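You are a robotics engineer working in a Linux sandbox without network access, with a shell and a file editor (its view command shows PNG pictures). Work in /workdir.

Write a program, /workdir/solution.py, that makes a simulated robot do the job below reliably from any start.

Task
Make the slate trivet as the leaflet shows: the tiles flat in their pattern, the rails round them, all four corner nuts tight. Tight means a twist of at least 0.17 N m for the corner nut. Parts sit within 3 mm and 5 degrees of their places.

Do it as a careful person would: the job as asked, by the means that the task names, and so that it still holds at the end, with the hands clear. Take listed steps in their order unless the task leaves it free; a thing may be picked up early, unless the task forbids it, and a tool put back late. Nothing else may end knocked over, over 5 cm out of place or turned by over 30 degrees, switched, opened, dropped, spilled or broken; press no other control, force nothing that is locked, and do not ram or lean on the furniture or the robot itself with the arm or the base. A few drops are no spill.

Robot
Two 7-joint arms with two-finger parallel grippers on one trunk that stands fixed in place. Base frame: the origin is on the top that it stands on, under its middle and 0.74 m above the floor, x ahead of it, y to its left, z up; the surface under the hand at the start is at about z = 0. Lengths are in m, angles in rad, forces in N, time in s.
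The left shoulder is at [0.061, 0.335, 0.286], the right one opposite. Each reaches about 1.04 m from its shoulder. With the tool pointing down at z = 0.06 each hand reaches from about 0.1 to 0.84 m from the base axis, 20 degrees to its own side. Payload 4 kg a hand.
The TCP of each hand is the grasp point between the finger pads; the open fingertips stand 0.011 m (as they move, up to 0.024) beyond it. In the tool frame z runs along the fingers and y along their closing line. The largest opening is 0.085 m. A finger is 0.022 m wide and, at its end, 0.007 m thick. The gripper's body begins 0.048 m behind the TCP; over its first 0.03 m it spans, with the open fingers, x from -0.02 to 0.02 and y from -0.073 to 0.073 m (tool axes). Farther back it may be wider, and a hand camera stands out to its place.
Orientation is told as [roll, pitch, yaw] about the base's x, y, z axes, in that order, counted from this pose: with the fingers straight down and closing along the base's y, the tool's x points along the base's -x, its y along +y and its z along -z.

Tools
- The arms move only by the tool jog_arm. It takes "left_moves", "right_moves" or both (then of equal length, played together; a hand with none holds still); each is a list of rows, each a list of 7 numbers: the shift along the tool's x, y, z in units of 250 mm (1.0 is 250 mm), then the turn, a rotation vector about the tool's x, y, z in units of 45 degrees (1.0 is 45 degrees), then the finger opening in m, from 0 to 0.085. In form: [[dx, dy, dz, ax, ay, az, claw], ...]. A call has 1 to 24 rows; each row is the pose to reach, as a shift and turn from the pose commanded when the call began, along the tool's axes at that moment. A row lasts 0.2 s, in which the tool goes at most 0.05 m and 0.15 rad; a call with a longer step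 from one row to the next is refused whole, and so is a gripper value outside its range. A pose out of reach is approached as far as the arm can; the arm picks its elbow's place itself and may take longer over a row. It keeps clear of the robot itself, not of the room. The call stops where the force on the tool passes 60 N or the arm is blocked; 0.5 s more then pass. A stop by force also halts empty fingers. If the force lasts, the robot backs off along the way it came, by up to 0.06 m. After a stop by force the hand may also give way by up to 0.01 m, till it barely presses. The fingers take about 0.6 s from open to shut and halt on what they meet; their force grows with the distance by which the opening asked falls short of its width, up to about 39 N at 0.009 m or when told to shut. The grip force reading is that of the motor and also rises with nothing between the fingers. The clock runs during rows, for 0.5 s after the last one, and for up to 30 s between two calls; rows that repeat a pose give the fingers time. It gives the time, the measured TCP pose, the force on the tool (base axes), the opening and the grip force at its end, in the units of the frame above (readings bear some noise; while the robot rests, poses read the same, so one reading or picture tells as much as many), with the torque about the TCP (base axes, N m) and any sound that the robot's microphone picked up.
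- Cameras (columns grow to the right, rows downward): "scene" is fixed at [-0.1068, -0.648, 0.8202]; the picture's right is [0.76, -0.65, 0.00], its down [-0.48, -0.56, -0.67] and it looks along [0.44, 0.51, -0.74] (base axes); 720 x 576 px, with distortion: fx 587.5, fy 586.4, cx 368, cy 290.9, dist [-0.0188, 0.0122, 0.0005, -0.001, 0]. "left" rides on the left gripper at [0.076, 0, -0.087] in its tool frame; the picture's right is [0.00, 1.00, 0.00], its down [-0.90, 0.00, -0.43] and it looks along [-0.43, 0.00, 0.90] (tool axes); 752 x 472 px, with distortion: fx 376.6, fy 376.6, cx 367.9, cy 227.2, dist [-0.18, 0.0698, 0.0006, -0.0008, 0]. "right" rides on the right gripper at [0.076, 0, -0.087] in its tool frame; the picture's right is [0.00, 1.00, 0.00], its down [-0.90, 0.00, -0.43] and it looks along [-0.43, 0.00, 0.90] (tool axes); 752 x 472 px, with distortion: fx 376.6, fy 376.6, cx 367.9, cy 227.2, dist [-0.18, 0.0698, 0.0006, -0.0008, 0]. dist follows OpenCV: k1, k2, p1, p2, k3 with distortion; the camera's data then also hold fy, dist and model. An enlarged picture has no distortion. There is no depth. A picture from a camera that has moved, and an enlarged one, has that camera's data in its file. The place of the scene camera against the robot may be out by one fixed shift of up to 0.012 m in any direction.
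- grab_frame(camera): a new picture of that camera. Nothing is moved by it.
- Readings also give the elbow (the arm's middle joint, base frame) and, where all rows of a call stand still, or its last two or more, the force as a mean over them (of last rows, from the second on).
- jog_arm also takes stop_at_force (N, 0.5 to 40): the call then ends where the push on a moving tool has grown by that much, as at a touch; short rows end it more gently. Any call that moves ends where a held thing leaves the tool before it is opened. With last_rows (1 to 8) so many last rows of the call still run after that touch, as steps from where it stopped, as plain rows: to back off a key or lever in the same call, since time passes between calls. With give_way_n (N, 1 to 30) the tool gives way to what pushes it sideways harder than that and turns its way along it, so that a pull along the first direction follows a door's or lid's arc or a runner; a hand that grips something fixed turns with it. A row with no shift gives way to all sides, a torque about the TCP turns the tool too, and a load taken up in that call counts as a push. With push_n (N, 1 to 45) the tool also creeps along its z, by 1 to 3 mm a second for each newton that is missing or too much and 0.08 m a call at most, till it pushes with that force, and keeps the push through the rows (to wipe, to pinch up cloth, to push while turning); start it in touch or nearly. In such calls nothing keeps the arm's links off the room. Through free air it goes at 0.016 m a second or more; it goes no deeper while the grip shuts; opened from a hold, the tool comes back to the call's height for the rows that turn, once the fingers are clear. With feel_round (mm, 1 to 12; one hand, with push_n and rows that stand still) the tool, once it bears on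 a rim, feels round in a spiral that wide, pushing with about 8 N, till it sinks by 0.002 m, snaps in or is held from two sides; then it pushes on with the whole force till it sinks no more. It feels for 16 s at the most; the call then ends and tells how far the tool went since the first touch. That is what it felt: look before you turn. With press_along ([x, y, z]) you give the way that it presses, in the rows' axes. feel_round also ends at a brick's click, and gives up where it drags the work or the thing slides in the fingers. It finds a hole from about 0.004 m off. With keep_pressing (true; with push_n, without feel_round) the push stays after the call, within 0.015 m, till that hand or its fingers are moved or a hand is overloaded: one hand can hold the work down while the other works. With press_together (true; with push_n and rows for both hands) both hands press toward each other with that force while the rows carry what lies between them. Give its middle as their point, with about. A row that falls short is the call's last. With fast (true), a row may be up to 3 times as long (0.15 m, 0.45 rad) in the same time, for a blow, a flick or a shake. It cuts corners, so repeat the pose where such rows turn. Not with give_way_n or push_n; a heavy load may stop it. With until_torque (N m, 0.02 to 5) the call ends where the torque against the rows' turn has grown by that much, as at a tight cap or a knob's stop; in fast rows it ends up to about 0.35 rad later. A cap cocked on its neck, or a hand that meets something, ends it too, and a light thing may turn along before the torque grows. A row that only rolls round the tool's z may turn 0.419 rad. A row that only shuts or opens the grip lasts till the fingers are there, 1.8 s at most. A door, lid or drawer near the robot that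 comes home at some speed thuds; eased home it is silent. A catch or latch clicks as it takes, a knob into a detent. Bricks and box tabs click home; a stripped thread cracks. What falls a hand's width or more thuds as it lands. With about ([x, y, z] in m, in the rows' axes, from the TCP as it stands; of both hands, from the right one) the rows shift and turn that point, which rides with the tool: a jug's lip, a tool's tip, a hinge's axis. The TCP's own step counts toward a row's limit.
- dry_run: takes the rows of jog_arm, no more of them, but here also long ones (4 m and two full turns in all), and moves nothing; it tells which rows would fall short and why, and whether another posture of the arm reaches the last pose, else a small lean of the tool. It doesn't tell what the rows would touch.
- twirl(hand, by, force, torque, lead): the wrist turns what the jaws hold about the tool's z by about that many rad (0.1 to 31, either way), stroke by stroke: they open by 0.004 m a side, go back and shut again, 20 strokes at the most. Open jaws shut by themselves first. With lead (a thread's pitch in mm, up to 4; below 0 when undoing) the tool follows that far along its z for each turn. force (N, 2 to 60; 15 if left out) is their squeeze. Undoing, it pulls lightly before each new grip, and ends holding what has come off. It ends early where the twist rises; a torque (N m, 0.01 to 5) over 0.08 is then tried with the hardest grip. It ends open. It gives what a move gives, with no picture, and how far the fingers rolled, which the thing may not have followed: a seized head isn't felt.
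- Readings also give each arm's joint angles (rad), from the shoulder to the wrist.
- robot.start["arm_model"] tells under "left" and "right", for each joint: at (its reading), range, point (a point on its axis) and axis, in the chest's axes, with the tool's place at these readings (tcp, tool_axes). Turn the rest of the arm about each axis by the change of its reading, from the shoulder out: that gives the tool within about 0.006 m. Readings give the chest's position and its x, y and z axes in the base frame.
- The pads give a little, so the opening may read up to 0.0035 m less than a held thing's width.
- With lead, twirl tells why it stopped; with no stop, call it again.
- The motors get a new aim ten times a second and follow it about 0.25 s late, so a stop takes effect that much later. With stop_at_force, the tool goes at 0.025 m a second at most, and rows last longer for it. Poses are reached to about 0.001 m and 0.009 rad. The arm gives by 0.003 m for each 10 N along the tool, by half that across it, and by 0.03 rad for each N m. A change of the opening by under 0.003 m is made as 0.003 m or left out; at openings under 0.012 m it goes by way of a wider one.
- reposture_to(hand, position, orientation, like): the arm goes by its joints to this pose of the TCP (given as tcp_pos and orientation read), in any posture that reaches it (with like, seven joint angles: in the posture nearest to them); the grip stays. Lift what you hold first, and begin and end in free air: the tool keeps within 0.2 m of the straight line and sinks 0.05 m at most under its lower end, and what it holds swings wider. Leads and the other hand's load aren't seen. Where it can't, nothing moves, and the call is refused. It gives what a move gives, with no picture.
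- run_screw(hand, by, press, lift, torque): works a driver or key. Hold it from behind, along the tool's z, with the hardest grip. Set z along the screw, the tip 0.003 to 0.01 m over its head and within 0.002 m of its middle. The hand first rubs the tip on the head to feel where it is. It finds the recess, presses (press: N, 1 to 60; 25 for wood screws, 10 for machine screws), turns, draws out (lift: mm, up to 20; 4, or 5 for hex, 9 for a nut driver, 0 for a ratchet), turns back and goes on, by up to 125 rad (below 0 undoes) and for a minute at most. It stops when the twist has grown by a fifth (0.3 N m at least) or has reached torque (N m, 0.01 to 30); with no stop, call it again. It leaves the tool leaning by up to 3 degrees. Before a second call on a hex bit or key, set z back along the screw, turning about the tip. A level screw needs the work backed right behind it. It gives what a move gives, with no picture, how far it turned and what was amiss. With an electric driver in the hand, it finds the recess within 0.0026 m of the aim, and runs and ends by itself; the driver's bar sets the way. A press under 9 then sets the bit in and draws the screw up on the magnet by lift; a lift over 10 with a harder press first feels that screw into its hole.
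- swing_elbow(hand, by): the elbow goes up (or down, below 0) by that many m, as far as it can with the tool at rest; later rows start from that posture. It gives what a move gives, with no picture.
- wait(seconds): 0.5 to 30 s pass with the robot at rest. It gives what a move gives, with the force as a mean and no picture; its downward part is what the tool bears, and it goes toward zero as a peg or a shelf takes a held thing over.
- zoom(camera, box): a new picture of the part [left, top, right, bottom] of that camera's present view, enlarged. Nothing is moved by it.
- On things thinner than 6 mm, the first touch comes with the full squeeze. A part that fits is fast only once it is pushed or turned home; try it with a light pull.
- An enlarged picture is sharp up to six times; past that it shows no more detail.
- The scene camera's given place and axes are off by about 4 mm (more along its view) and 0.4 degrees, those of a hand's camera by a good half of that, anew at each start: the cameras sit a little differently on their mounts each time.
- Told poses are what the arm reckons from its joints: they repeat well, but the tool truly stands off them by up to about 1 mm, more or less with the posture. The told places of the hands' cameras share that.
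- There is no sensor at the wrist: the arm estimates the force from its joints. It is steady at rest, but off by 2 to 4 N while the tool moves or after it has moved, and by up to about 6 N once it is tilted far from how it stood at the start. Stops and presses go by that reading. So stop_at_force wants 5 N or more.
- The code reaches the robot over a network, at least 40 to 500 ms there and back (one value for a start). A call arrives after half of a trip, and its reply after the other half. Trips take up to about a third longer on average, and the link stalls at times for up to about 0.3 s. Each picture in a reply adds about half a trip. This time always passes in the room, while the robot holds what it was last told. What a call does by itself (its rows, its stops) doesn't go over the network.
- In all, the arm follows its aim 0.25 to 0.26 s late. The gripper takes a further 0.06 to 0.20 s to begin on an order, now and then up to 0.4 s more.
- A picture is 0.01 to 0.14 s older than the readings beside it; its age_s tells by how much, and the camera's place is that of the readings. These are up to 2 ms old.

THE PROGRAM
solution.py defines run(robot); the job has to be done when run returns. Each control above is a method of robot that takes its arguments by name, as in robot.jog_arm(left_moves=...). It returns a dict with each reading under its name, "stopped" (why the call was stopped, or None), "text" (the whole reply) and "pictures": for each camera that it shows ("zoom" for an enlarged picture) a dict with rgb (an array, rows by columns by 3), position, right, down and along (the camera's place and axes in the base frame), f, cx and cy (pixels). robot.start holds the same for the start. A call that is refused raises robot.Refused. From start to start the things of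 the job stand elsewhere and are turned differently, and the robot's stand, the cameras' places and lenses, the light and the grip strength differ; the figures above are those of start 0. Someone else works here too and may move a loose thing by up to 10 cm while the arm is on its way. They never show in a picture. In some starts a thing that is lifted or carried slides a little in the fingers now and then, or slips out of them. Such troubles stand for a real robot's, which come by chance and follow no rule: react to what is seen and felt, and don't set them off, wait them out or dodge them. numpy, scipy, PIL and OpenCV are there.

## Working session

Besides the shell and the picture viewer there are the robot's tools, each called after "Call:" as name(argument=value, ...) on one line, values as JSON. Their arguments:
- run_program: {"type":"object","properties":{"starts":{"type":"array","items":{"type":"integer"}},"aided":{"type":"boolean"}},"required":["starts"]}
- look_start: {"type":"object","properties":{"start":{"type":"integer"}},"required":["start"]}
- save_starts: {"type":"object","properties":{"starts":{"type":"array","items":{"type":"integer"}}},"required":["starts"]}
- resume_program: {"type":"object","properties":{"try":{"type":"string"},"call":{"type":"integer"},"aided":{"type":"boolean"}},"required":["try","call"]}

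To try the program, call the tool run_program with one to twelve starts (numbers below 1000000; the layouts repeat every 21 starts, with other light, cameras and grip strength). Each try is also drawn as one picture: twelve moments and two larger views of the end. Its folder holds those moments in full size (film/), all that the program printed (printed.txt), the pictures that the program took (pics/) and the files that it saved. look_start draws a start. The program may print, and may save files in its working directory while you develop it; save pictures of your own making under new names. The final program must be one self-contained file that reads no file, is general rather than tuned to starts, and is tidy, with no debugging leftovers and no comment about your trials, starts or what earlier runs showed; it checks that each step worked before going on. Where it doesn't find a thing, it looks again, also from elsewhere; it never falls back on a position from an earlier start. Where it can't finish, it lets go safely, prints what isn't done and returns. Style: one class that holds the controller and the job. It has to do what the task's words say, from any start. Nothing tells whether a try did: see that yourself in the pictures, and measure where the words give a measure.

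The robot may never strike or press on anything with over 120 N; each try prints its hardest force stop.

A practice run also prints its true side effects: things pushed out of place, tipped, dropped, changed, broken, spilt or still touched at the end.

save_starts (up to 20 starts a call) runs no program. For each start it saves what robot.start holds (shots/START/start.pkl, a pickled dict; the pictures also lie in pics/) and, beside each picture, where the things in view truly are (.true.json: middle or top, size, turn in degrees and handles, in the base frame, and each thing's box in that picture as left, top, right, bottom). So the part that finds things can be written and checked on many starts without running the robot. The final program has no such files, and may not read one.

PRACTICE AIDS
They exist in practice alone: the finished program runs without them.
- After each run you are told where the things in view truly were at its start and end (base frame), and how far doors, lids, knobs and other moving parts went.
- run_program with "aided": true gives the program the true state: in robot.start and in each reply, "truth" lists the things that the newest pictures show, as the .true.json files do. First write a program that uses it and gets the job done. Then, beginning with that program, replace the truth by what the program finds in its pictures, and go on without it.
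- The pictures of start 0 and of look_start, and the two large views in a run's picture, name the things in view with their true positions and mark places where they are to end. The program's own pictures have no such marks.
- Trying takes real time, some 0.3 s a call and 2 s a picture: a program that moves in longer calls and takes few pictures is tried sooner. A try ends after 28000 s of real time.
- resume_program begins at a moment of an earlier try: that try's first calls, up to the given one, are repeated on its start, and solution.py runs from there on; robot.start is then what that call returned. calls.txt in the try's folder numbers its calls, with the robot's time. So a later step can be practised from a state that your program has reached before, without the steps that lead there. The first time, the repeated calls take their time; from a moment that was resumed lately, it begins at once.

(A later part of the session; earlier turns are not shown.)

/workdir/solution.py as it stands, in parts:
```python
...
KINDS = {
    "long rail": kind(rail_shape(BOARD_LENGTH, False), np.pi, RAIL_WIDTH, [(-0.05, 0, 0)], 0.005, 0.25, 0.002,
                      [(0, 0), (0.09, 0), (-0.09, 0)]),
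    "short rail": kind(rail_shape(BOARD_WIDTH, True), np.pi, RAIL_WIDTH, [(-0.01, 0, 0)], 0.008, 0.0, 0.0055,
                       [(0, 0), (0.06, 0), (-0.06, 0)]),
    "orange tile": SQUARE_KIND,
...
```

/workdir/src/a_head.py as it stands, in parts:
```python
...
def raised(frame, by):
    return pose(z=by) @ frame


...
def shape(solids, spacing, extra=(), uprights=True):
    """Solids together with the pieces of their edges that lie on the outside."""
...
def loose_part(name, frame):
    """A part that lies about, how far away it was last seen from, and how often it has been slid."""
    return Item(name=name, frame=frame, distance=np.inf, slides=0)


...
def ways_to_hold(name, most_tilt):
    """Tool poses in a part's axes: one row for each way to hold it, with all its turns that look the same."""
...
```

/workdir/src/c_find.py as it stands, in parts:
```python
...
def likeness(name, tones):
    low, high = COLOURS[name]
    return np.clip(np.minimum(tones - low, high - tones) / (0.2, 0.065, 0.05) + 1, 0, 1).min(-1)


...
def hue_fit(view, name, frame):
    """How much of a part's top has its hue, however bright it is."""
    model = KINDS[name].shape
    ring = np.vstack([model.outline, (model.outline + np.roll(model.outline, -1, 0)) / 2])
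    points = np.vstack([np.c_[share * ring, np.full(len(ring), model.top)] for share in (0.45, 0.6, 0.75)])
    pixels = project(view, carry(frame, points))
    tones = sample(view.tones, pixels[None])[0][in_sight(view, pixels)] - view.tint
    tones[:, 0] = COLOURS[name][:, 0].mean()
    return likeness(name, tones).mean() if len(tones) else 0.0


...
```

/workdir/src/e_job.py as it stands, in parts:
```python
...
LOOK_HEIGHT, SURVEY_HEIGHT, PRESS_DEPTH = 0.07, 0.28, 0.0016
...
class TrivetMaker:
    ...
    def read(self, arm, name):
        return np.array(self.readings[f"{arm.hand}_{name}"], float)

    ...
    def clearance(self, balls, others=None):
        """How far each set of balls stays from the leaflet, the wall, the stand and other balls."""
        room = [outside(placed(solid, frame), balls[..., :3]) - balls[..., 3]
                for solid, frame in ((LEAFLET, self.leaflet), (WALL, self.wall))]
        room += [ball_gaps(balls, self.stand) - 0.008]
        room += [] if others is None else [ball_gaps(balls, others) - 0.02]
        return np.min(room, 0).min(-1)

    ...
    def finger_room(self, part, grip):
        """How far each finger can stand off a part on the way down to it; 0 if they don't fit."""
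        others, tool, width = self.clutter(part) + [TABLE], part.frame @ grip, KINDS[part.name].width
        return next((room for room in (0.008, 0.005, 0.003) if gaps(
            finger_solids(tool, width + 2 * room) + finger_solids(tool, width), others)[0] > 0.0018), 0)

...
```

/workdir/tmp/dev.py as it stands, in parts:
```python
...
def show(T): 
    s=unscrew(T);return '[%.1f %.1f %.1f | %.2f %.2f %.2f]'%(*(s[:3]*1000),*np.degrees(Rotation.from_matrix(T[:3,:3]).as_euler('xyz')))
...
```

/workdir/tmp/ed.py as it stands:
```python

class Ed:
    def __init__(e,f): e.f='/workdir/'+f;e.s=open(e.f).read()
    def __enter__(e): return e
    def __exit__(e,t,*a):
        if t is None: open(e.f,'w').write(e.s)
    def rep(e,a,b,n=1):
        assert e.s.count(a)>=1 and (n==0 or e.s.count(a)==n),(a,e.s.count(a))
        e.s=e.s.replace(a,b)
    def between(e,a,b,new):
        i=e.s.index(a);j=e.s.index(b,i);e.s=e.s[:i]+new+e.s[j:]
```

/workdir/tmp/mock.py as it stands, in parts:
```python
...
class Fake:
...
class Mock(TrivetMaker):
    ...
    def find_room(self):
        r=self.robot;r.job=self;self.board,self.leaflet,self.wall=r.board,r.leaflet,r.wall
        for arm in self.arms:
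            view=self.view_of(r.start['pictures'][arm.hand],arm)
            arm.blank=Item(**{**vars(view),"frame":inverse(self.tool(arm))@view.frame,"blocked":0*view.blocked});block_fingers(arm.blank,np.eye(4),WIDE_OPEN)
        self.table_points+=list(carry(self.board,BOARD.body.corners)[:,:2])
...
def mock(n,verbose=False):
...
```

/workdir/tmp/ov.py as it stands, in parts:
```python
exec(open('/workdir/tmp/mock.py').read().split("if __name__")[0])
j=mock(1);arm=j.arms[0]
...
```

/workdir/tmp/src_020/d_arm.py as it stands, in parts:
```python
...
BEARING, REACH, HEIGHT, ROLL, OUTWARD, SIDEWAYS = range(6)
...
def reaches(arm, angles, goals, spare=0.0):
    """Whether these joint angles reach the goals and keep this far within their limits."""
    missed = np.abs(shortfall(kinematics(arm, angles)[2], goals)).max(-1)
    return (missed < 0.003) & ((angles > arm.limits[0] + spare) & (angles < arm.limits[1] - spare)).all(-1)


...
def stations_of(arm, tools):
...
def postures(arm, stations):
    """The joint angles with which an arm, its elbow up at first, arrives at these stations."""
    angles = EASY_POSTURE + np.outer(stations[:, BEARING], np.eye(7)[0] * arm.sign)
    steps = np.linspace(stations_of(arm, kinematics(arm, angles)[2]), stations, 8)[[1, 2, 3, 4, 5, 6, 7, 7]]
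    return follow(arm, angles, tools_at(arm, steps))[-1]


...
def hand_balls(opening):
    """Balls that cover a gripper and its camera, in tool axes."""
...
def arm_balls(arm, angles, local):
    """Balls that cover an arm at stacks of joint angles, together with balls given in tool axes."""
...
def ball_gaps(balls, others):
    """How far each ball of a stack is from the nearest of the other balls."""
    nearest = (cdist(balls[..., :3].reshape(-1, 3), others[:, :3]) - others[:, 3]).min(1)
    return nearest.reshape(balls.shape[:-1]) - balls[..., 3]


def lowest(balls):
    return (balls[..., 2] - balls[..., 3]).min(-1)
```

```bash
cd /workdir; cat tmp/mock.py; cat tmp/devrun.py; cat tmp/dev.py; cat tmp/rp.py; cat tmp/resume.txt; ls runs
```

```text
import sys
exec(open('/workdir/tmp/dev.py').read())
exec(compile(open('/workdir/src/e_job.py').read(),'e_job.py','exec'))
ROOM=pickle.load(open('/workdir/tmp/room.pkl','rb'))
class Fake:
    class Refused(Exception): pass
    def __init__(s,n):
        s.n=n;s.start=start(n);s.arms={h:make_arm(h,s.start) for h in HANDS};s.q={h:np.array(s.start[h+'_joint angles']) for h in HANDS}
        s.open={h:.085 for h in HANDS};s.held={h:None for h in HANDS};s.clock=0;s.board,s.leaflet,s.wall=ROOM[n];s.calls=0;s.pics=0;s.repost=0
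        s.parts=[Item(name=tkind(t),frame=tpose(t)) for t in truth(n) if 'board' not in t['name']]
        rng=np.random.default_rng(n);hull=Delaunay([p.frame[:2,3] for p in s.parts]);s.job=None;s.minroom=(1,None);s.drags=0
        stand=stand_balls([a.shoulder for a in s.arms.values()])
        for name in KINDS:
            need=sum(x.name==name for st in leaflet_steps() for x in st)-sum(p.name==name for p in s.parts)
            while need>0:
                f=pose(*rng.uniform((0,-.8),(.9,.8)),0,rng.uniform(0,6))
                if hull.find_simplex(f[:2,3])<0: continue
                o=[body(p.name,p.frame) for p in s.parts]+[placed(prism(BOARD.outline,-1,1),s.board),placed(LEAFLET,s.leaflet),placed(WALL,s.wall)]
                if gaps([body(name,f)],o)[0]>.02 and ball_gaps(np.r_[f[:3,3],.04][None],stand).min()>0: s.parts.append(Item(name=name,frame=f));need-=1
    def T(s,h): return kinematics(s.arms[h],s.q[h])[2]
    def reply(s,stopped=None):
        s.calls+=1;d={'clock':s.clock,'stopped':stopped,'pictures':{}}
        for h in HANDS:
            T=s.T(h);d[h+'_tcp_pos']=T[:3,3];d[h+'_orientation']=Rotation.from_matrix((T@TOOL_DOWN)[:3,:3]).as_euler('xyz');d[h+'_joint angles']=s.q[h];d[h+'_opening']=s.open[h];d[h+'_grip_force']=22 if s.held[h] else 0
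        return d
    def watch(s,h):
        j=s.job
        if j is None or j.leaflet is None: return
        a=j.arms[HANDS.index(h)];b=j.other(a)
        r=j.clearance(arm_balls(a,s.q[h],j.cover(a)),arm_balls(b,s.q[b.hand],j.cover(b)))
        if r<s.minroom[0]: s.minroom=(round(float(r),3),round(s.clock))
    def jog_arm(s,left_moves=None,right_moves=None,stop_at_force=None,**k):
        h='left' if left_moves else 'right';rows=np.array(left_moves or right_moves);a=s.arms[h];T0=s.T(h);prev=np.eye(4);stopped=None
        if len(rows)>24: raise s.Refused('too many rows')
        for r in rows:
            F=screw(r[:6]*ROW_UNITS);d=unscrew(inverse(prev)@F);prev=F
            roll=np.abs(d[:5]).max()<1e-5
            if np.linalg.norm(d[:3])>.05 or np.linalg.norm(d[3:])>(.419 if roll else .15) or not 0<=r[6]<=.085: raise s.Refused(f'step {d} {r[6]}')
        for r in rows:
            before=s.T(h);G=T0@screw(r[:6]*ROW_UNITS)
            dt=.2 if not stop_at_force else max(.2,np.linalg.norm(G[:3,3]-before[:3,3])/.025)
            touch=None
            if not s.held[h] and abs(s.open[h]-DRAG_OPENING)<1e-3:
                low=np.vstack([f.corners for f in finger_solids(G,s.open[h])]);low=low[low[:,2]<low[:,2].min()+1e-4].mean(0)
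                for p in s.parts:
                    if outside(body(p.name,p.frame),low)<1e-4: touch=p
                if touch and stop_at_force: G=raised(G,touch.frame[2,3]+KINDS[touch.name].shape.top-low[2]);stopped='touch'
            q=follow(a,s.q[h],[G,G])[-1];lim=a.limits-JOINT_MARGINS*[[1],[-1]]
            if (q<lim[0]).any() or (q>lim[1]).any(): print('  LIMIT',h,q)
            s.q[h]=np.clip(q,*lim);s.clock+=dt;T=s.T(h);s.watch(h)
            if touch and not stop_at_force: touch.frame=pose(*(T[:2,3]-before[:2,3]))@touch.frame
            if not s.held[h] and abs(s.open[h]-PUSH_OPENING)<1e-4 and T[2,3]<.052:
                for p in s.parts:
                    if KINDS[p.name] is END_KIND and gaps(finger_solids(T,s.open[h]),[body(p.name,p.frame)])[0]<0:
                        L=inverse(s.board)@p.frame;t=carry(inverse(s.board),T[:3,3]);L[0,3]=t[0]-np.sign(t[0])*(FINGER_HALF+END_HALF_X);L[1,3]=np.clip(t[1],-.0357,.0357);p.frame=s.board@L
            if s.held[h]:
                p,g=s.held[h];p.frame=T@g
                if r[6]>KINDS[p.name].width:
                    s.held[h]=None;on=outside(prism(BOARD.outline,-1,1),carry(inverse(s.board),p.frame[:3,3]))<0
                    z=(s.board[2,3]+(RAIL_HEIGHT if p.name=='nut' else 0)) if on else 0
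                    if p.name=='nut' and on: z=max(z,p.z-(getattr(p,'turned',0))/TURN*.001) if hasattr(p,'z') else z+.006;p.z=z;p.turned=0
                    p.frame=levelled(p.frame,z);s.clock+=.3
                elif p.name=='nut' and hasattr(p,'z'): p.turned+=unscrew(inverse(before)@T)[5]
            elif r[6]==0:
                for p in s.parts:
                    if outside(prism(KINDS[p.name].shape.outline,-.01,.035),carry(inverse(p.frame),carry(T,(0,0,.02))))<0: s.held[h]=(p,inverse(T)@p.frame)
                s.clock+=.5
            s.open[h]=KINDS[s.held[h][0].name].width if s.held[h] else r[6]
            if stopped: s.drags+=1;break
        s.clock+=.5+.35
        return s.reply(stopped)
    def reposture_to(s,hand,position,orientation,like):
        q0=s.q[hand];s.repost+=1
        for q in np.linspace(q0,like,15): s.q[hand]=q;s.watch(hand)
        s.clock+=np.abs(q0-like).max()/.33+1;return s.reply()
    def twirl(s,hand,by,**k):
        T=s.T(hand);p=min((p for p in s.parts if p.name=='nut'),key=lambda p:apart(p,Item(frame=T)));left=(p.z-s.board[2,3]-RAIL_HEIGHT)/.001*TURN;turn=min(by,left)
        p.z-=turn/TURN*.001;p.frame=levelled(p.frame,p.z)
        for x in np.linspace(0,turn,12): s.q[hand]=follow(s.arms[hand],s.q[hand],[T@pose(yaw=x)])[-1];s.watch(hand)
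        s.clock+=7+turn;s.open[hand]=.0355;return s.reply('the twist rose to the torque asked for' if left<by else None)
    def wait(s,seconds): s.clock+=seconds;return s.reply()
class Mock(TrivetMaker):
    verbose=False
    def say(self,t):
        if self.verbose or not(' laid' in str(t) or 'nut tight' in str(t)): super().say(t)
    def find_room(self):
        r=self.robot;r.job=self;self.board,self.leaflet,self.wall=r.board,r.leaflet,r.wall
        for arm in self.arms:
            view=self.view_of(r.start['pictures'][arm.hand],arm)
            arm.blank=Item(**{**vars(view),"frame":inverse(self.tool(arm))@view.frame,"blocked":0*view.blocked});block_fingers(arm.blank,np.eye(4),WIDE_OPEN)
        self.table_points+=list(carry(self.board,BOARD.body.corners)[:,:2])
    def look(self,arm):
        self.robot.clock+=.5;self.robot.pics+=1
        v=Item(**{**vars(arm.blank),'frame':self.tool(arm)@arm.blank.frame,'blocked':0*arm.blank.blocked,'trust':1});v.told=v.frame
        block_balls(v,self.balls(self.other(arm)));block_fingers(v,self.tool(arm),self.read(arm,'opening'));return v
    def locate_board(self,*a,**k): self.board_in_doubt=False
    def check_load(self,*a): pass
    def spot(self,view,part,guesses=()):
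        p=min((p for p in self.robot.parts if p.name==part.name),key=lambda p:apart(p,part))
        w=visible_edges(view,KINDS[p.name].shape,p.frame,self.clutter(part))[2]
        if w<.3: print('  poor view',part.name,w)
        part.frame=nearest_turn(p.name,p.frame,part.frame);part.distance=.15;return apart(p,part)<.005
    def nut_height(self,arm,seat):
        p=min((p for p in self.robot.parts if p.name=='nut'),key=lambda p:apart(p,Item(frame=self.board@seat.frame)))
        return p.frame[:3,3],p.frame[2,3]-self.board[2,3]-RAIL_HEIGHT
    def deliver(self,arm,seats):
        if arm.load.relay: self.say(f'relay {arm.load.name}')
        return super().deliver(arm,seats)
    def better_place(self,part):
        s=super().better_place(part);self.say(f'pre-drag {part.name} {part.frame[:2,3]} by {s}');return s
def mock(n,verbose=False):
    global hue_fit,find_parts,fit,misses,fit_together
    r=Fake(n)
    def find_parts(view,names,middle,radius,**k):
        out=[]
        for p in r.parts:
            if p.name in names and p.frame[2,3]<.003 and np.abs(p.frame[:2,3]-middle).max()<radius and not any(h and h[0] is p for h in r.held.values()):
                if visible_edges(view,KINDS[p.name].shape,p.frame,[])[2]>.85 and unit(view.frame[:3,3]-p.frame[:3,3])[2]>.5: out.append(Item(name=p.name,frame=p.frame.copy(),slides=0))
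        return out
    def fit(view,model,frame,*a): return Item(share=1,frame=frame,good=np.zeros(1,bool),edges=np.zeros((1,14)))
    def hue_fit(*a): return 1
    def misses(*a): return np.zeros(3)
    def fit_together(v,m,g,*a): return g,0
    j=Mock(r);j.verbose=verbose;t=time.process_time();j.work()
    print(f'== start {n}: clock {r.clock:.0f} cpu {time.process_time()-t:.0f} calls {r.calls} pics {r.pics} repost {r.repost} drags {r.drags} minroom {r.minroom}',flush=True)
    return j
if __name__=='__main__':
    v='-v' in sys.argv
    for n in [int(a) for a in sys.argv[1:] if a!='-v']: mock(n,v)
import pickle, os, json, time, traceback


class Dev(TrivetMaker):
    count = 0
    log = None

    def call(self, control, **arguments):
        self.count += 1
        reply = super().call(control, **arguments)
        slim = {k: v for k, v in reply.items() if k != "pictures"}
        slim["pictures"] = {c: {k: v for k, v in p.items() if k != "rgb"} for c, p in reply.get("pictures", {}).items()}
        with open("replies.pkl", "ab") as f:
            pickle.dump((self.count, control, arguments, slim), f)
        return reply

    def say(self, text):
        super().say(f"[{self.count}] {text}")

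    def checkpoint(self):
        state = {k: v for k, v in vars(self).items() if k != "robot"}
        state["readings"] = {k: v for k, v in self.readings.items() if k not in ("pictures", "truth")}
        os.makedirs("state", exist_ok=True)
        pickle.dump(state, open(f"state/{self.count}.pkl", "wb"))

    def advance(self):
        self.checkpoint()
        return super().advance()


def run(robot):
    if "arm_model" in robot.start and robot.start["clock"] < 0.01:
        return Dev(robot).work()
    job = Dev.__new__(Dev)
    vars(job).update(pickle.load(open(open("/workdir/tmp/resume.txt").read().strip(), "rb")))
    job.robot = robot
    job.readings.update(robot.start)
    job.find_room = job.prepare = lambda: None
    job.work()
import sys,pickle,json,time,glob,os
from PIL import Image
for f in sorted(glob.glob('/workdir/src/[a-d]_*.py')): exec(compile(open(f).read(),f,'exec'))
np.set_printoptions(precision=4,suppress=True,linewidth=200)
_mv=make_view
def make_view(p,frame=None):
    v=_mv(p,frame);v.rgb=np.asarray(p['rgb'],np.float32);return v
def ld(run,n): return pickle.load(open(f'/workdir/runs/{run}/{n}.pkl','rb'))
def tool_of(d,h):
    T=np.eye(4);T[:3,:3]=Rotation.from_euler('xyz',d[h+'_orientation']).as_matrix();T=T@TOOL_DOWN;T[:3,3]=d[h+'_tcp_pos'];return T
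MOUNT0=np.eye(4);MOUNT0[:3,:3]=Rotation.from_matrix(np.array([[0,1,0],[-.9026,0,-.4305],[-.4305,0,.9026]]).T).as_matrix();MOUNT0[:3,3]=[.076,0,-.087]
def hview(p,mount=MOUNT0,h=None):
    h=h or p.get('hand','left');T=tool_of(p['state'],h);v=make_view(p,T@mount);block_fingers(v,T,p['state'][h+'_opening']);v.tool=T;return v
def draw(view,fits,k=2,crop=None):
    im=view.rgb.copy();im[view.blocked>0]=im[view.blocked>0]*.7+[0,0,70]
    im=cv2.resize(im.clip(0,255).astype(np.uint8),None,fx=k,fy=k,interpolation=cv2.INTER_CUBIC)
    for r in fits:
        if not hasattr(r,'edges'): continue
        for e,g,o in zip(r.edges,r.good,r.outline):
            a,b=(project(view,carry(r.frame,[e[:3]-e[3:6]*e[6]*.6,e[:3]+e[3:6]*e[6]*.6]))+.5)*k-.5
            cv2.line(im,tuple((a*16).round().astype(int)),tuple((b*16).round().astype(int)),((0,255,0) if o else (0,200,255)) if g else (255,0,0),1,cv2.LINE_AA,4)
    if crop is not None: im=im[crop[1]*k:crop[3]*k,crop[0]*k:crop[2]*k]
    return im
def sheet(ims,cols,name='/workdir/tmp/a.png'):
    H=max(i.shape[0] for i in ims);W=max(i.shape[1] for i in ims)
    ims=[np.pad(i,((0,H-i.shape[0]),(0,W-i.shape[1]),(0,0))) for i in ims]
    while len(ims)%cols: ims.append(ims[0]*0)
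    Image.fromarray(np.vstack([np.hstack(ims[i:i+cols]) for i in range(0,len(ims),cols)])).save(name)
def show(T): 
    s=unscrew(T);return '[%.1f %.1f %.1f | %.2f %.2f %.2f]'%(*(s[:3]*1000),*np.degrees(Rotation.from_matrix(T[:3,:3]).as_euler('xyz')))
def tpose(t):
    T=pose(*t['centre'][:2],t['foot_top_z'][0],np.radians(t['yaw']))
    if 'board' in t['name']: return raised(T,BOARD_HEIGHT)
    if 'beige' in t['name']: c=CORNER_MIDDLE-(CORNER_LEG-CORNER_CLIP)/2;return T@pose(c,c)
    return T
def tkind(t):
    w=t['name'].split();return t['name'] if 'rail' in t['name'] else 'nut' if 'nut' in w else w[0]+' '+w[-1]
def start(s): return pickle.load(open(f'/workdir/shots/{s}/start.pkl','rb'))
def truth(s):
    out={}
    for c in ('scene','left','right'):
        j=json.load(open(f'/workdir/shots/{s}/pics/000_{c}.true.json'));j=j if isinstance(j,list) else j['things']
        for t in j: out[(t['name'],*t['centre'])]=t
    return list(out.values())
exec(open('/workdir/tmp/dev.py').read())
exec(compile(open('/workdir/src/e_job.py').read(),'e_job.py','exec'))
def rundir(r): return glob.glob(f'/workdir/runs/{int(r):03d}_*' if str(r).isdigit() else '/workdir/runs/%03d_start%s'%(int(r.split('_')[0]),r.split('_')[1]))[0]
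def replies(r):
    out={};last={};f=open(rundir(r)+'/replies.pkl','rb')
    while True:
        try: c,k,a,d=pickle.load(f);last={**last,**d};out[c]=(k,a,last)
        except EOFError: break
    pics=[p for p in sorted(glob.glob(rundir(r)+'/pics/*.png'),key=lambda p:int(os.path.basename(p).split('_')[0])) if not os.path.basename(p).startswith('000')]
    grabs=[(c,cam) for c in out for cam in out[c][2]['pictures']]
    for (c,cam),p in zip(grabs[::-1],pics[::-1]): out[c][2]['pictures'][cam]['file']=p
    return out
def withpics(d):
    d=dict(d);d['pictures']={c:{**p,'rgb':np.array(Image.open(p['file']).convert('RGB'))} for c,p in d['pictures'].items()};return d
def listing(R,a,b):
    for c in range(a,b+1):
        if c not in R: continue
        k,arg,d=R[c];h=arg.get('hand') or arg.get('camera') or ('left' if 'left_moves' in arg else 'right');h=h if h in HANDS else 'left'
        rows=arg.get(h+'_moves',[]);o={x:y for x,y in arg.items() if 'moves' not in x and x not in('hand','camera','like','position','orientation')}
        print(c,'%.1f'%d['clock'],k[:4],h[0],len(rows),o or '',show(tool_of(d,h)@TOOL_DOWN),'op %.4f gf %.0f'%(d[h+'_opening'],d[h+'_grip_force']),'F',np.round(d[h+'_ft_force'],1),'Tz %.2f'%d[h+'_torque'][2],d['stopped'] or '',[os.path.basename(p.get('file','')) for p in d['pictures'].values()] or '')
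class Dev(TrivetMaker): pass
import __main__
__main__.Dev=Dev
class Replay:
    class Refused(Exception): pass
    class Diverged(BaseException): pass
    def __init__(s,R,count,strict=True): s.R=R;s.count=count;s.strict=strict
    def __getattr__(s,k):
        def f(**a):
            s.count+=1
            if s.count not in s.R or s.R[s.count][0]!=k: raise s.Diverged(s.count)
            return withpics(s.R[s.count][2])
        return f
def state(r,c,cls=None):
    cs=sorted(int(os.path.basename(p)[:-4]) for p in glob.glob(rundir(r)+'/state/*.pkl'));c=max(x for x in cs if x<=c)
    j=(cls or Dev).__new__(cls or Dev);vars(j).update(pickle.load(open(rundir(r)+f'/state/{c}.pkl','rb')));return j
def replay(r,c,R=None,cls=None):
    j=state(r,c,cls);j.robot=Replay(R or replies(r),j.count);return j
def step(j):
    try: j.advance()
    except RuntimeError as e: print('mishap',e)
    except Replay.Diverged as e: print('diverged at',e)
FITS=[]
_fit=fit
def fit(view,model,frame,slack,blockers=()):
    r=_fit(view,model,frame,slack,blockers);FITS.append((view,model,r,frame));return r
if __name__=='__main__' and len(sys.argv)==4 and sys.argv[0].endswith('rp.py'): listing(replies(sys.argv[1]),int(sys.argv[2]),int(sys.argv[3]))
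002_start1
003_start1
004_start1
005_start1
007_start1
008_start1
009_start1
010_start1
011_start1
012_start1
013_start1
014_start1
015_start1
016_start1
017_start1
018_start1
019_start1
020_start3
020_start6cat: tmp/resume.txt: No such file or directory
```

```bash
cd /workdir; python - <<'E'
exec(open('tmp/ed.py').read())
with Ed('src/c_find.py') as e:
    e.rep('''    """How much of a part's top has its hue, however bright it is."""''','''    """How much of a part's top has its hue, however bright it is; from close by, colours may look paler."""''')
    e.rep('''    return likeness(name, tones).mean() if len(tones) else 0.0''','''    return max(likeness(name, tones * (1, gain, gain)).mean() for gain in (1, 1.4)) if len(tones) else 0.0''')
E
(python tmp/mock.py 0 1 2 3 4 5 6 7 8 9 > tmp/m0.txt 2>&1 &) ; python tmp/mock.py 10 11 12 13 14 15 16 17 18 19 > tmp/m1.txt 2>&1; sleep 20; cat tmp/m0.txt tmp/m1.txt | cut -c1-170
```

```text
 1015.2 s  relay nut
 1202.5 s  the trivet is finished
== start 0: clock 1203 cpu 10 calls 376 pics 92 repost 6 drags 8 minroom (0.007, 300)
   86.3 s  the left hand has no clear way
  359.7 s  relay black tile
 1207.5 s  the trivet is finished
== start 1: clock 1208 cpu 11 calls 383 pics 92 repost 5 drags 8 minroom (0.005, 355)
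   83.1 s  the right hand has no clear way
 1163.2 s  the trivet is finished
== start 2: clock 1163 cpu 10 calls 372 pics 87 repost 8 drags 8 minroom (-0.006, 88)
  492.9 s  no short rail can be found
 1226.7 s  the trivet is finished
== start 3: clock 1227 cpu 10 calls 383 pics 104 repost 5 drags 8 minroom (-0.006, 908)
  172.7 s  the right hand has no clear way
  348.2 s  relay black tile
  427.5 s  the left hand has no clear way
 1030.3 s  relay nut
 1212.2 s  the trivet is finished
== start 4: clock 1212 cpu 16 calls 393 pics 93 repost 9 drags 8 minroom (-0.007, 176)
  127.1 s  the right arm can't get out of the way
  128.1 s  the right arm can't get out of the way
  128.6 s  the right arm can't get out of the way
  129.1 s  the right arm can't get out of the way
  129.6 s  the right arm can't get out of the way
  130.1 s  the right arm can't get out of the way
  130.6 s  the right arm can't get out of the way
  131.1 s  the right arm can't get out of the way
  131.6 s  the right arm can't get out of the way
  132.1 s  the right arm can't get out of the way
  132.6 s  the right arm can't get out of the way
  133.1 s  the right arm can't get out of the way
  133.6 s  the right arm can't get out of the way
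  133.6 s  giving up: too much has gone wrong with this step
  135.4 s  not done: orange tile, orange tile, green tile, green tile, beige tile, beige tile, beige tile, beige tile, black tile, black tile, grey tile, grey tile, short
== start 5: clock 135 cpu 3 calls 57 pics 22 repost 3 drags 0 minroom (0.031, 124)
 1166.0 s  the trivet is finished
== start 6: clock 1166 cpu 9 calls 368 pics 89 repost 5 drags 8 minroom (0.012, 200)
  147.7 s  pre-drag orange tile [-0.023 -0.105] by [ 0.    -0.032  0.   ]
  147.7 s  no hand can get there
  151.5 s  pre-drag orange tile [-0.023 -0.105] by [ 0.    -0.032  0.   ]
  151.5 s  no hand can get there
  152.0 s  pre-drag orange tile [-0.023 -0.105] by [ 0.    -0.032  0.   ]
  152.0 s  no hand can get there
  152.5 s  pre-drag orange tile [-0.023 -0.105] by [ 0.    -0.032  0.   ]
  152.5 s  no hand can get there
  153.0 s  pre-drag orange tile [-0.023 -0.105] by [ 0.    -0.032  0.   ]
  153.0 s  no hand can get there
  153.5 s  pre-drag orange tile [-0.023 -0.105] by [ 0.    -0.032  0.   ]
  153.5 s  no hand can get there
  154.0 s  pre-drag orange tile [-0.023 -0.105] by [ 0.    -0.032  0.   ]
  154.0 s  no hand can get there
  154.5 s  pre-drag orange tile [-0.023 -0.105] by [ 0.    -0.032  0.   ]
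  154.5 s  no hand can get there
  155.0 s  pre-drag orange tile [-0.023 -0.105] by [ 0.    -0.032  0.   ]
  155.0 s  no hand can get there
  155.5 s  pre-drag orange tile [-0.023 -0.105] by [ 0.    -0.032  0.   ]
  155.5 s  no hand can get there
  156.0 s  pre-drag orange tile [-0.023 -0.105] by [ 0.    -0.032  0.   ]
  156.0 s  no hand can get there
  156.5 s  pre-drag orange tile [-0.023 -0.105] by [ 0.    -0.032  0.   ]
  156.5 s  no hand can get there
  157.0 s  pre-drag orange tile [-0.023 -0.105] by [ 0.    -0.032  0.   ]
  157.0 s  no hand can get there
  157.0 s  giving up: too much has gone wrong with this step
  158.8 s  not done: orange tile, green tile, green tile, beige tile, beige tile, beige tile, beige tile, black tile, black tile, grey tile, grey tile, short rail, short 
== start 7: clock 159 cpu 12 calls 69 pics 26 repost 5 drags 1 minroom (0.015, 114)
 1146.1 s  the trivet is finished
== start 8: clock 1146 cpu 8 calls 361 pics 88 repost 4 drags 8 minroom (0.018, 79)
 1190.1 s  the trivet is finished
== start 9: clock 1190 cpu 9 calls 369 pics 90 repost 6 drags 8 minroom (0.022, 1164)
 1148.4 s  the trivet is finished
== start 10: clock 1148 cpu 8 calls 361 pics 87 repost 4 drags 8 minroom (0.007, 270)
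  354.2 s  pre-drag black tile [ 0.929 -0.26 ] by [-0.12  -0.048  0.   ]
 1014.5 s  relay nut
 1198.6 s  the trivet is finished
== start 11: clock 1199 cpu 12 calls 382 pics 98 repost 7 drags 9 minroom (0.022, 409)
 1031.2 s  relay nut
 1220.4 s  the trivet is finished
== start 12: clock 1220 cpu 12 calls 385 pics 93 repost 10 drags 8 minroom (0.006, 109)
  441.1 s  the left hand has no clear way
  441.6 s  the left hand has no clear way
  442.1 s  the left hand has no clear way
  442.6 s  the left hand has no clear way
  443.1 s  the left hand has no clear way
  460.3 s  relay grey tile
 1236.6 s  the trivet is finished
== start 13: clock 1237 cpu 24 calls 395 pics 99 repost 10 drags 8 minroom (-0.004, 464)
   80.3 s  the left hand has no clear way
 1177.6 s  the trivet is finished
== start 14: clock 1178 cpu 10 calls 376 pics 89 repost 6 drags 8 minroom (-0.0, 84)
  174.8 s  pre-drag green tile [ 0.147 -0.324] by [0.016 0.088 0.   ]
  243.2 s  the right hand has no clear way
  285.5 s  relay beige tile
  321.4 s  pre-drag beige tile [0.0918 0.0152] by [0.064 0.    0.   ]
  321.4 s  no hand can get there
  322.4 s  pre-drag beige tile [0.0918 0.0152] by [0.064 0.    0.   ]
  322.4 s  no hand can get there
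  322.9 s  pre-drag beige tile [0.0918 0.0152] by [0.064 0.    0.   ]
  322.9 s  no hand can get there
  323.4 s  pre-drag beige tile [0.0918 0.0152] by [0.064 0.    0.   ]
  323.4 s  no hand can get there
  323.9 s  pre-drag beige tile [0.0918 0.0152] by [0.064 0.    0.   ]
  323.9 s  no hand can get there
  324.4 s  pre-drag beige tile [0.0918 0.0152] by [0.064 0.    0.   ]
  324.4 s  no hand can get there
  324.9 s  pre-drag beige tile [0.0918 0.0152] by [0.064 0.    0.   ]
  324.9 s  no hand can get there
  325.4 s  pre-drag beige tile [0.0918 0.0152] by [0.064 0.    0.   ]
  325.4 s  no hand can get there
  325.9 s  pre-drag beige tile [0.0918 0.0152] by [0.064 0.    0.   ]
  325.9 s  no hand can get there
  326.4 s  pre-drag beige tile [0.0918 0.0152] by [0.064 0.    0.   ]
  326.4 s  no hand can get there
  326.9 s  pre-drag beige tile [0.0918 0.0152] by [0.064 0.    0.   ]
  326.9 s  no hand can get there
  327.4 s  pre-drag beige tile [0.0918 0.0152] by [0.064 0.    0.   ]
  327.4 s  no hand can get there
  327.9 s  pre-drag beige tile [0.0918 0.0152] by [0.064 0.    0.   ]
  327.9 s  no hand can get there
  327.9 s  giving up: too much has gone wrong with this step
  329.7 s  not done: beige tile, black tile, black tile, grey tile, grey tile, short rail, short rail, nut, nut, nut, nut
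== start 15: clock 330 cpu 17 calls 164 pics 53 repost 3 drags 8 minroom (0.005, 185)
 1181.2 s  the trivet is finished
== start 16: clock 1181 cpu 9 calls 371 pics 91 repost 7 drags 8 minroom (0.017, 383)
 1179.5 s  the trivet is finished
== start 17: clock 1179 cpu 9 calls 370 pics 88 repost 7 drags 8 minroom (0.025, 1159)
  388.2 s  relay grey tile
  474.9 s  relay short rail
 1196.8 s  the trivet is finished
== start 18: clock 1197 cpu 12 calls 382 pics 93 repost 6 drags 8 minroom (0.017, 72)
 1156.0 s  the trivet is finished
== start 19: clock 1156 cpu 9 calls 365 pics 89 repost 6 drags 8 minroom (-0.0, 398)
```

View /workdir/shots/7/pics/000_scene.png

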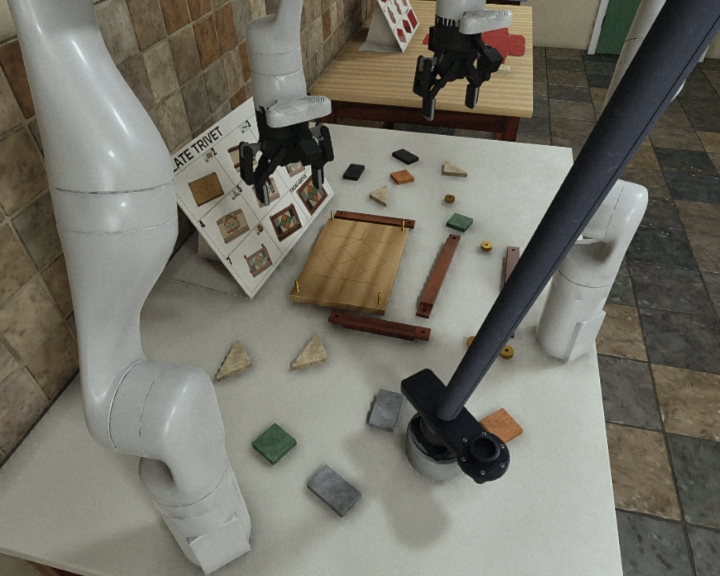

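View /workdir/shots/15/pics/000_scene.png

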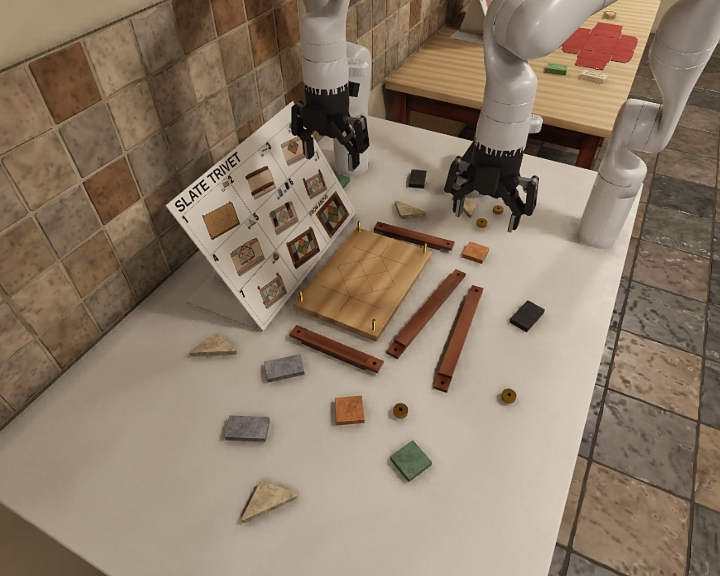

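```bash
cd /workdir; cat > tmp/why.py <<'E'
import sys
sys.argv=[sys.argv[0]]+sys.argv[1:]
src=open('/workdir/tmp/mock.py').read().split("if __name__")[0];exec(src)
n=int(sys.argv[1]);xy=np.array([float(sys.argv[2]),float(sys.argv[3])])
r=Fake(n);j=Mock(r);j.find_room();j.loose=[loose_part(p.name,p.frame) for p in r.parts]
p=min(j.loose,key=lambda p:np.linalg.norm(p.frame[:2,3]-xy));print(p.name,show(p.frame),[a.shoulder for a in j.arms]);print(j.arms[0].limits)
ways=ways_to_hold(p.name,.8)
for arm in j.arms:
  for w in range(len(ways)):
    for t in range(ways.shape[1]):
        out=[]
        for T in (p.frame@ways[w,t],raised(p.frame@ways[w,t],LOOK_HEIGHT)):
            st=stations_of(arm,T)
            if abs(st[REACH]-.45)>.28: break
            q=postures(arm,st[None]);b=arm_balls(arm,q,hand_balls(KINDS[p.name].width+.016));bulk=b[:,b[0,:,3]>.015]
            g=ball_gaps(b,j.stand)[0]
            out.append(f'{st[[0,1,3,4,5]].round(2)} q4 {q[0,3]:.2f} q6 {q[0,5]:.2f} q1 {q[0,0]:.2f} ok {reaches(arm,q,T[None],.025)[0]} room {j.clearance(b)[0]:.3f} ball {g.argmin()} low {lowest(bulk)[0]:.3f}')
        if len(out)==2: print(arm.hand,w,t,'fr',j.finger_room(p,ways[w,t]),out[0],'|',out[1][out[1].index('q4'):])
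E
python tmp/why.py 7 -0.023 -0.105 | cut -c1-220
```

```text
orange tile [-23.0 -105.0 0.0 | 0.00 0.00 88.00] [array([0.0601, 0.33  , 0.2858]), array([ 0.0601, -0.33  ,  0.2858])]
[[-2.9543 -2.0991 -2.9543  0.2849 -2.9543 -1.942  -2.9543]
 [ 2.9543  2.0991  2.9543  2.5107  2.9543  1.942   2.9543]]
left 0 0 fr 0.008 [-1.76  0.44  0.15 -0.    0.  ] q4 1.87 q6 0.55 q1 1.78 ok True room -0.024 ball 7 low 0.039 | q4 1.82 q6 0.73 q1 1.78 ok True room -0.017 ball 8 low 0.109
left 0 1 fr 0.008 [-1.76  0.44  1.72 -0.    0.  ] q4 1.88 q6 0.60 q1 2.01 ok True room -0.056 ball 7 low 0.039 | q4 1.83 q6 0.77 q1 2.05 ok True room -0.041 ball 7 low 0.109
left 0 2 fr 0.008 [-1.76  0.44 -2.99 -0.    0.  ] q4 1.85 q6 0.72 q1 1.33 ok True room -0.029 ball 30 low 0.039 | q4 1.80 q6 0.87 q1 1.28 ok True room -0.030 ball 29 low 0.109
left 0 3 fr 0.008 [-1.76  0.44 -1.42 -0.    0.  ] q4 1.86 q6 0.59 q1 1.55 ok True room -0.021 ball 23 low 0.039 | q4 1.81 q6 0.76 q1 1.52 ok True room 0.001 ball 25 low 0.109
left 1 0 fr 0.008 [-1.79  0.36  0.19  0.25  0.05] q4 2.14 q6 0.11 q1 1.85 ok True room -0.060 ball 10 low 0.040 | q4 2.09 q6 0.33 q1 1.85 ok True room -0.049 ball 10 low 0.110
left 1 1 fr 0.008 [-1.93  0.46  1.9  -0.08  0.24] q4 1.82 q6 0.68 q1 2.31 ok True room -0.037 ball 7 low 0.040 | q4 1.78 q6 0.83 q1 2.33 ok True room -0.056 ball 7 low 0.110
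left 1 2 fr 0.008 [-1.74  0.52 -3.01 -0.25 -0.03] q4 1.56 q6 1.10 q1 1.32 ok True room -0.002 ball 31 low 0.040 | q4 1.52 q6 1.23 q1 1.31 ok True room -0.005 ball 29 low 0.110
left 1 3 fr 0.008 [-1.58  0.44 -1.6  -0.01 -0.25] q4 1.87 q6 0.54 q1 1.23 ok True room -0.023 ball 23 low 0.040 | q4 1.83 q6 0.71 q1 1.20 ok True room -0.003 ball 25 low 0.110
left 2 0 fr 0.008 [-1.74  0.52  0.13 -0.25 -0.03] q4 1.58 q6 0.96 q1 1.74 ok True room -0.003 ball 6 low 0.040 | q4 1.54 q6 1.12 q1 1.75 ok True room 0.002 ball 6 low 0.110
left 2 1 fr 0.008 [-1.58  0.44  1.54 -0.01 -0.25] q4 1.89 q6 0.62 q1 1.68 ok True room -0.023 ball 24 low 0.040 | q4 1.85 q6 0.79 q1 1.73 ok True room -0.003 ball 26 low 0.110
left 2 2 fr 0.008 [-1.79  0.36 -2.95  0.25  0.05] q4 2.13 q6 0.25 q1 1.58 ok True room -0.060 ball 10 low 0.040 | q4 2.07 q6 0.48 q1 1.37 ok True room -0.051 ball 29 low 0.110
left 2 3 fr 0.008 [-1.93  0.46 -1.25 -0.08  0.24] q4 1.80 q6 0.72 q1 1.84 ok True room -0.061 ball 7 low 0.040 | q4 1.76 q6 0.89 q1 1.81 ok True room -0.056 ball 7 low 0.110
left 3 0 fr 0.008 [-1.84  0.29  0.23  0.49  0.12] q4 2.38 q6 -0.40 q1 1.98 ok True room -0.068 ball 15 low 0.038 | q4 2.35 q6 -0.14 q1 2.04 ok True room -0.073 ball 15 low 0.108
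left 3 1 fr 0.008 [-2.07  0.49  2.04 -0.23  0.45] q4 1.72 q6 0.81 q1 2.52 ok True room -0.011 ball 24 low 0.038 | q4 1.70 q6 0.94 q1 2.53 ok True room 0.003 ball 24 low 0.108
left 3 2 fr 0.008 [-1.72  0.6  -3.03 -0.5  -0.06] q4 1.25 q6 1.45 q1 1.38 ok True room -0.002 ball 10 low 0.038 | q4 1.23 q6 1.57 q1 1.37 ok True room 0.024 ball 10 low 0.108
left 3 3 fr 0.008 [-1.41  0.45 -1.76 -0.1  -0.49] q4 1.85 q6 0.56 q1 0.96 ok True room -0.024 ball 23 low 0.038 | q4 1.82 q6 0.71 q1 0.94 ok True room -0.001 ball 25 low 0.108
left 4 0 fr 0.008 [-1.72  0.6   0.11 -0.5  -0.06] q4 1.27 q6 1.35 q1 1.72 ok True room -0.002 ball 3 low 0.038 | q4 1.25 q6 1.48 q1 1.73 ok True room 0.007 ball 5 low 0.108
left 4 1 fr 0.008 [-1.41  0.45  1.38 -0.1  -0.49] q4 1.87 q6 0.72 q1 1.39 ok True room -0.024 ball 24 low 0.038 | q4 1.84 q6 0.88 q1 1.44 ok True room -0.001 ball 26 low 0.108
left 4 2 fr 0.008 [-1.84  0.29 -2.91  0.49  0.12] q4 2.40 q6 -0.67 q1 2.48 ok True room -0.068 ball 15 low 0.038 | q4 2.36 q6 -0.26 q1 2.35 ok True room -0.073 ball 15 low 0.108
left 4 3 fr 0.008 [-2.07  0.49 -1.1  -0.23  0.45] q4 1.70 q6 0.91 q1 2.07 ok True room -0.062 ball 5 low 0.038 | q4 1.68 q6 1.05 q1 2.05 ok True room -0.069 ball 6 low 0.108
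left 5 0 fr 0.008 [-1.92  0.22  0.32  0.76  0.25] q4 2.60 q6 -1.15 q1 2.18 ok False room -0.063 ball 13 low 0.030 | q4 2.62 q6 -0.86 q1 2.29 ok False room -0.067 ball 13 low 0.100
left 5 1 fr 0.008 [-2.2   0.53  2.17 -0.45  0.66] q4 1.57 q6 1.01 q1 2.67 ok True room -0.006 ball 26 low 0.030 | q4 1.57 q6 1.10 q1 2.67 ok True room -0.000 ball 24 low 0.100
left 5 2 fr 0.008 [-1.71  0.67 -3.04 -0.8  -0.08] q4 0.83 q6 1.88 q1 1.48 ok True room -0.036 ball 9 low 0.030 | q4 0.83 q6 1.97 q1 1.47 ok False room -0.027 ball 9 low 0.100
left 5 3 fr 0.008 [-1.25  0.47 -1.93 -0.28 -0.75] q4 1.76 q6 0.68 q1 0.74 ok True room -0.023 ball 23 low 0.030 | q4 1.77 q6 0.79 q1 0.73 ok True room 0.001 ball 23 low 0.100
left 6 0 fr 0.008 [-1.71  0.67  0.1  -0.8  -0.08] q4 0.84 q6 1.81 q1 1.71 ok True room -0.025 ball 10 low 0.014 | q4 0.85 q6 1.91 q1 1.71 ok True room -0.022 ball 10 low 0.084
left 6 1 fr 0.008 [-1.25  0.47  1.22 -0.28 -0.75] q4 1.78 q6 0.91 q1 1.15 ok True room -0.023 ball 24 low 0.014 | q4 1.79 q6 1.04 q1 1.18 ok True room 0.001 ball 24 low 0.084
left 6 2 fr 0.008 [-1.92  0.22 -2.83  0.76  0.25] q4 2.62 q6 -1.31 q1 2.68 ok False room -0.063 ball 13 low 0.014 | q4 2.63 q6 -1.12 q1 2.72 ok False room -0.067 ball 13 low 0.084
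left 6 3 fr 0.008 [-2.2   0.53 -0.97 -0.45  0.66] q4 1.55 q6 1.15 q1 2.26 ok True room -0.006 ball 25 low 0.014 | q4 1.55 q6 1.27 q1 2.24 ok True room -0.013 ball 4 low 0.084
right 0 0 fr 0.008 [ 1.92  0.24  2.75 -0.    0.  ] q4 2.52 q6 0.14 q1 1.75 ok False room 0.013 ball 12 low 0.039 | q4 2.44 q6 0.48 q1 1.35 ok True room 0.016 ball 12 low 0.109
right 0 1 fr 0.008 [ 1.92  0.24 -1.96 -0.    0.  ] q4 2.53 q6 0.09 q1 2.01 ok False room -0.021 ball 24 low 0.039 | q4 2.47 q6 0.44 q1 2.31 ok True room 0.001 ball 26 low 0.109
right 0 2 fr 0.008 [ 1.92  0.24 -0.39 -0.    0.  ] q4 2.53 q6 0.07 q1 1.93 ok False room -0.029 ball 30 low 0.039 | q4 2.46 q6 0.41 q1 1.99 ok True room -0.030 ball 29 low 0.109
right 0 3 fr 0.008 [ 1.92  0.24  1.18 -0.    0.  ] q4 2.52 q6 0.08 q1 1.87 ok False room -0.021 ball 23 low 0.039 | q4 2.45 q6 0.42 q1 1.67 ok True room 0.001 ball 25 low 0.109
right 1 0 fr 0.008 [ 1.83  0.31  2.85 -0.24  0.07] q4 2.28 q6 0.60 q1 1.34 ok True room -0.061 ball 10 low 0.040 | q4 2.22 q6 0.79 q1 1.23 ok True room -0.050 ball 10 low 0.110
right 1 1 fr 0.008 [ 2.19  0.28 -2.22 -0.15 -0.2 ] q4 2.42 q6 0.33 q1 2.62 ok True room -0.016 ball 24 low 0.040 | q4 2.37 q6 0.58 q1 2.75 ok True room 0.004 ball 24 low 0.110
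right 1 3 fr 0.008 [1.59 0.22 1.52 0.01 0.25] q4 2.58 q6 -0.04 q1 1.28 ok False room -0.023 ball 23 low 0.040 | q4 2.50 q6 0.32 q1 1.03 ok False room -0.003 ball 25 low 0.110
right 2 1 fr 0.008 [ 1.59  0.22 -1.62  0.01  0.25] q4 2.57 q6 -0.08 q1 1.19 ok False room -0.023 ball 24 low 0.040 | q4 2.52 q6 0.44 q1 1.67 ok False room -0.003 ball 26 low 0.110
right 2 2 fr 0.008 [ 1.83  0.31 -0.29 -0.24  0.07] q4 2.30 q6 0.48 q1 1.82 ok True room -0.060 ball 10 low 0.040 | q4 2.24 q6 0.74 q1 1.84 ok True room -0.051 ball 29 low 0.110
right 2 3 fr 0.008 [ 2.19  0.28  0.92 -0.15 -0.2 ] q4 2.41 q6 0.34 q1 2.22 ok True room -0.016 ball 23 low 0.040 | q4 2.35 q6 0.63 q1 2.11 ok True room 0.004 ball 23 low 0.110
right 3 0 fr 0.008 [ 1.77  0.39  2.9  -0.49  0.12] q4 2.05 q6 0.92 q1 1.26 ok True room -0.068 ball 15 low 0.038 | q4 2.02 q6 1.07 q1 1.21 ok True room -0.073 ball 15 low 0.108
right 3 1 fr 0.008 [ 2.37  0.33 -2.4  -0.37 -0.34] q4 2.27 q6 0.57 q1 2.90 ok True room -0.011 ball 24 low 0.038 | q4 2.24 q6 0.77 q1 2.96 ok False room 0.003 ball 24 low 0.108
right 3 3 fr 0.008 [ 1.26  0.23  1.85 -0.14  0.48] q4 2.55 q6 0.00 q1 0.77 ok False room -0.024 ball 23 low 0.038 | q4 2.51 q6 0.31 q1 0.60 ok False room -0.001 ball 25 low 0.108
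right 4 1 fr 0.008 [ 1.26  0.23 -1.3  -0.14  0.48] q4 2.55 q6 0.00 q1 0.78 ok False room -0.024 ball 24 low 0.038 | q4 2.52 q6 0.56 q1 1.17 ok False room -0.001 ball 26 low 0.108
right 4 2 fr 0.008 [ 1.77  0.39 -0.24 -0.49  0.12] q4 2.07 q6 0.82 q1 1.76 ok True room -0.068 ball 15 low 0.038 | q4 2.04 q6 1.02 q1 1.77 ok True room -0.073 ball 15 low 0.108
right 4 3 fr 0.008 [ 2.37  0.33  0.74 -0.37 -0.34] q4 2.25 q6 0.62 q1 2.42 ok True room -0.011 ball 23 low 0.038 | q4 2.22 q6 0.85 q1 2.37 ok True room 0.003 ball 23 low 0.108
right 5 0 fr 0.008 [ 1.73  0.46  2.94 -0.78  0.16] q4 1.79 q6 1.27 q1 1.25 ok True room -0.063 ball 13 low 0.030 | q4 1.79 q6 1.38 q1 1.23 ok True room -0.067 ball 13 low 0.100
right 5 1 fr 0.008 [ 2.5   0.39 -2.54 -0.66 -0.46] q4 2.07 q6 0.86 q1 3.05 ok False room -0.006 ball 26 low 0.030 | q4 2.08 q6 0.99 q1 3.08 ok False room -0.000 ball 24 low 0.100
right 5 3 fr 0.008 [ 0.98  0.26  2.13 -0.42  0.68] q4 2.44 q6 0.21 q1 0.41 ok True room -0.023 ball 23 low 0.030 | q4 2.45 q6 0.41 q1 0.34 ok True room 0.001 ball 23 low 0.100
right 6 1 fr 0.008 [ 0.98  0.26 -1.01 -0.42  0.68] q4 2.45 q6 0.42 q1 0.70 ok True room -0.023 ball 24 low 0.014 | q4 2.46 q6 0.72 q1 0.82 ok True room 0.001 ball 24 low 0.084
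right 6 2 fr 0.008 [ 1.73  0.46 -0.2  -0.78  0.16] q4 1.81 q6 1.18 q1 1.72 ok True room -0.063 ball 13 low 0.014 | q4 1.81 q6 1.33 q1 1.72 ok True room -0.067 ball 13 low 0.084
right 6 3 fr 0.008 [ 2.5   0.39  0.61 -0.66 -0.46] q4 2.05 q6 0.93 q1 2.56 ok True room -0.006 ball 25 low 0.014 | q4 2.06 q6 1.10 q1 2.54 ok True room -0.000 ball 23 low 0.084
```

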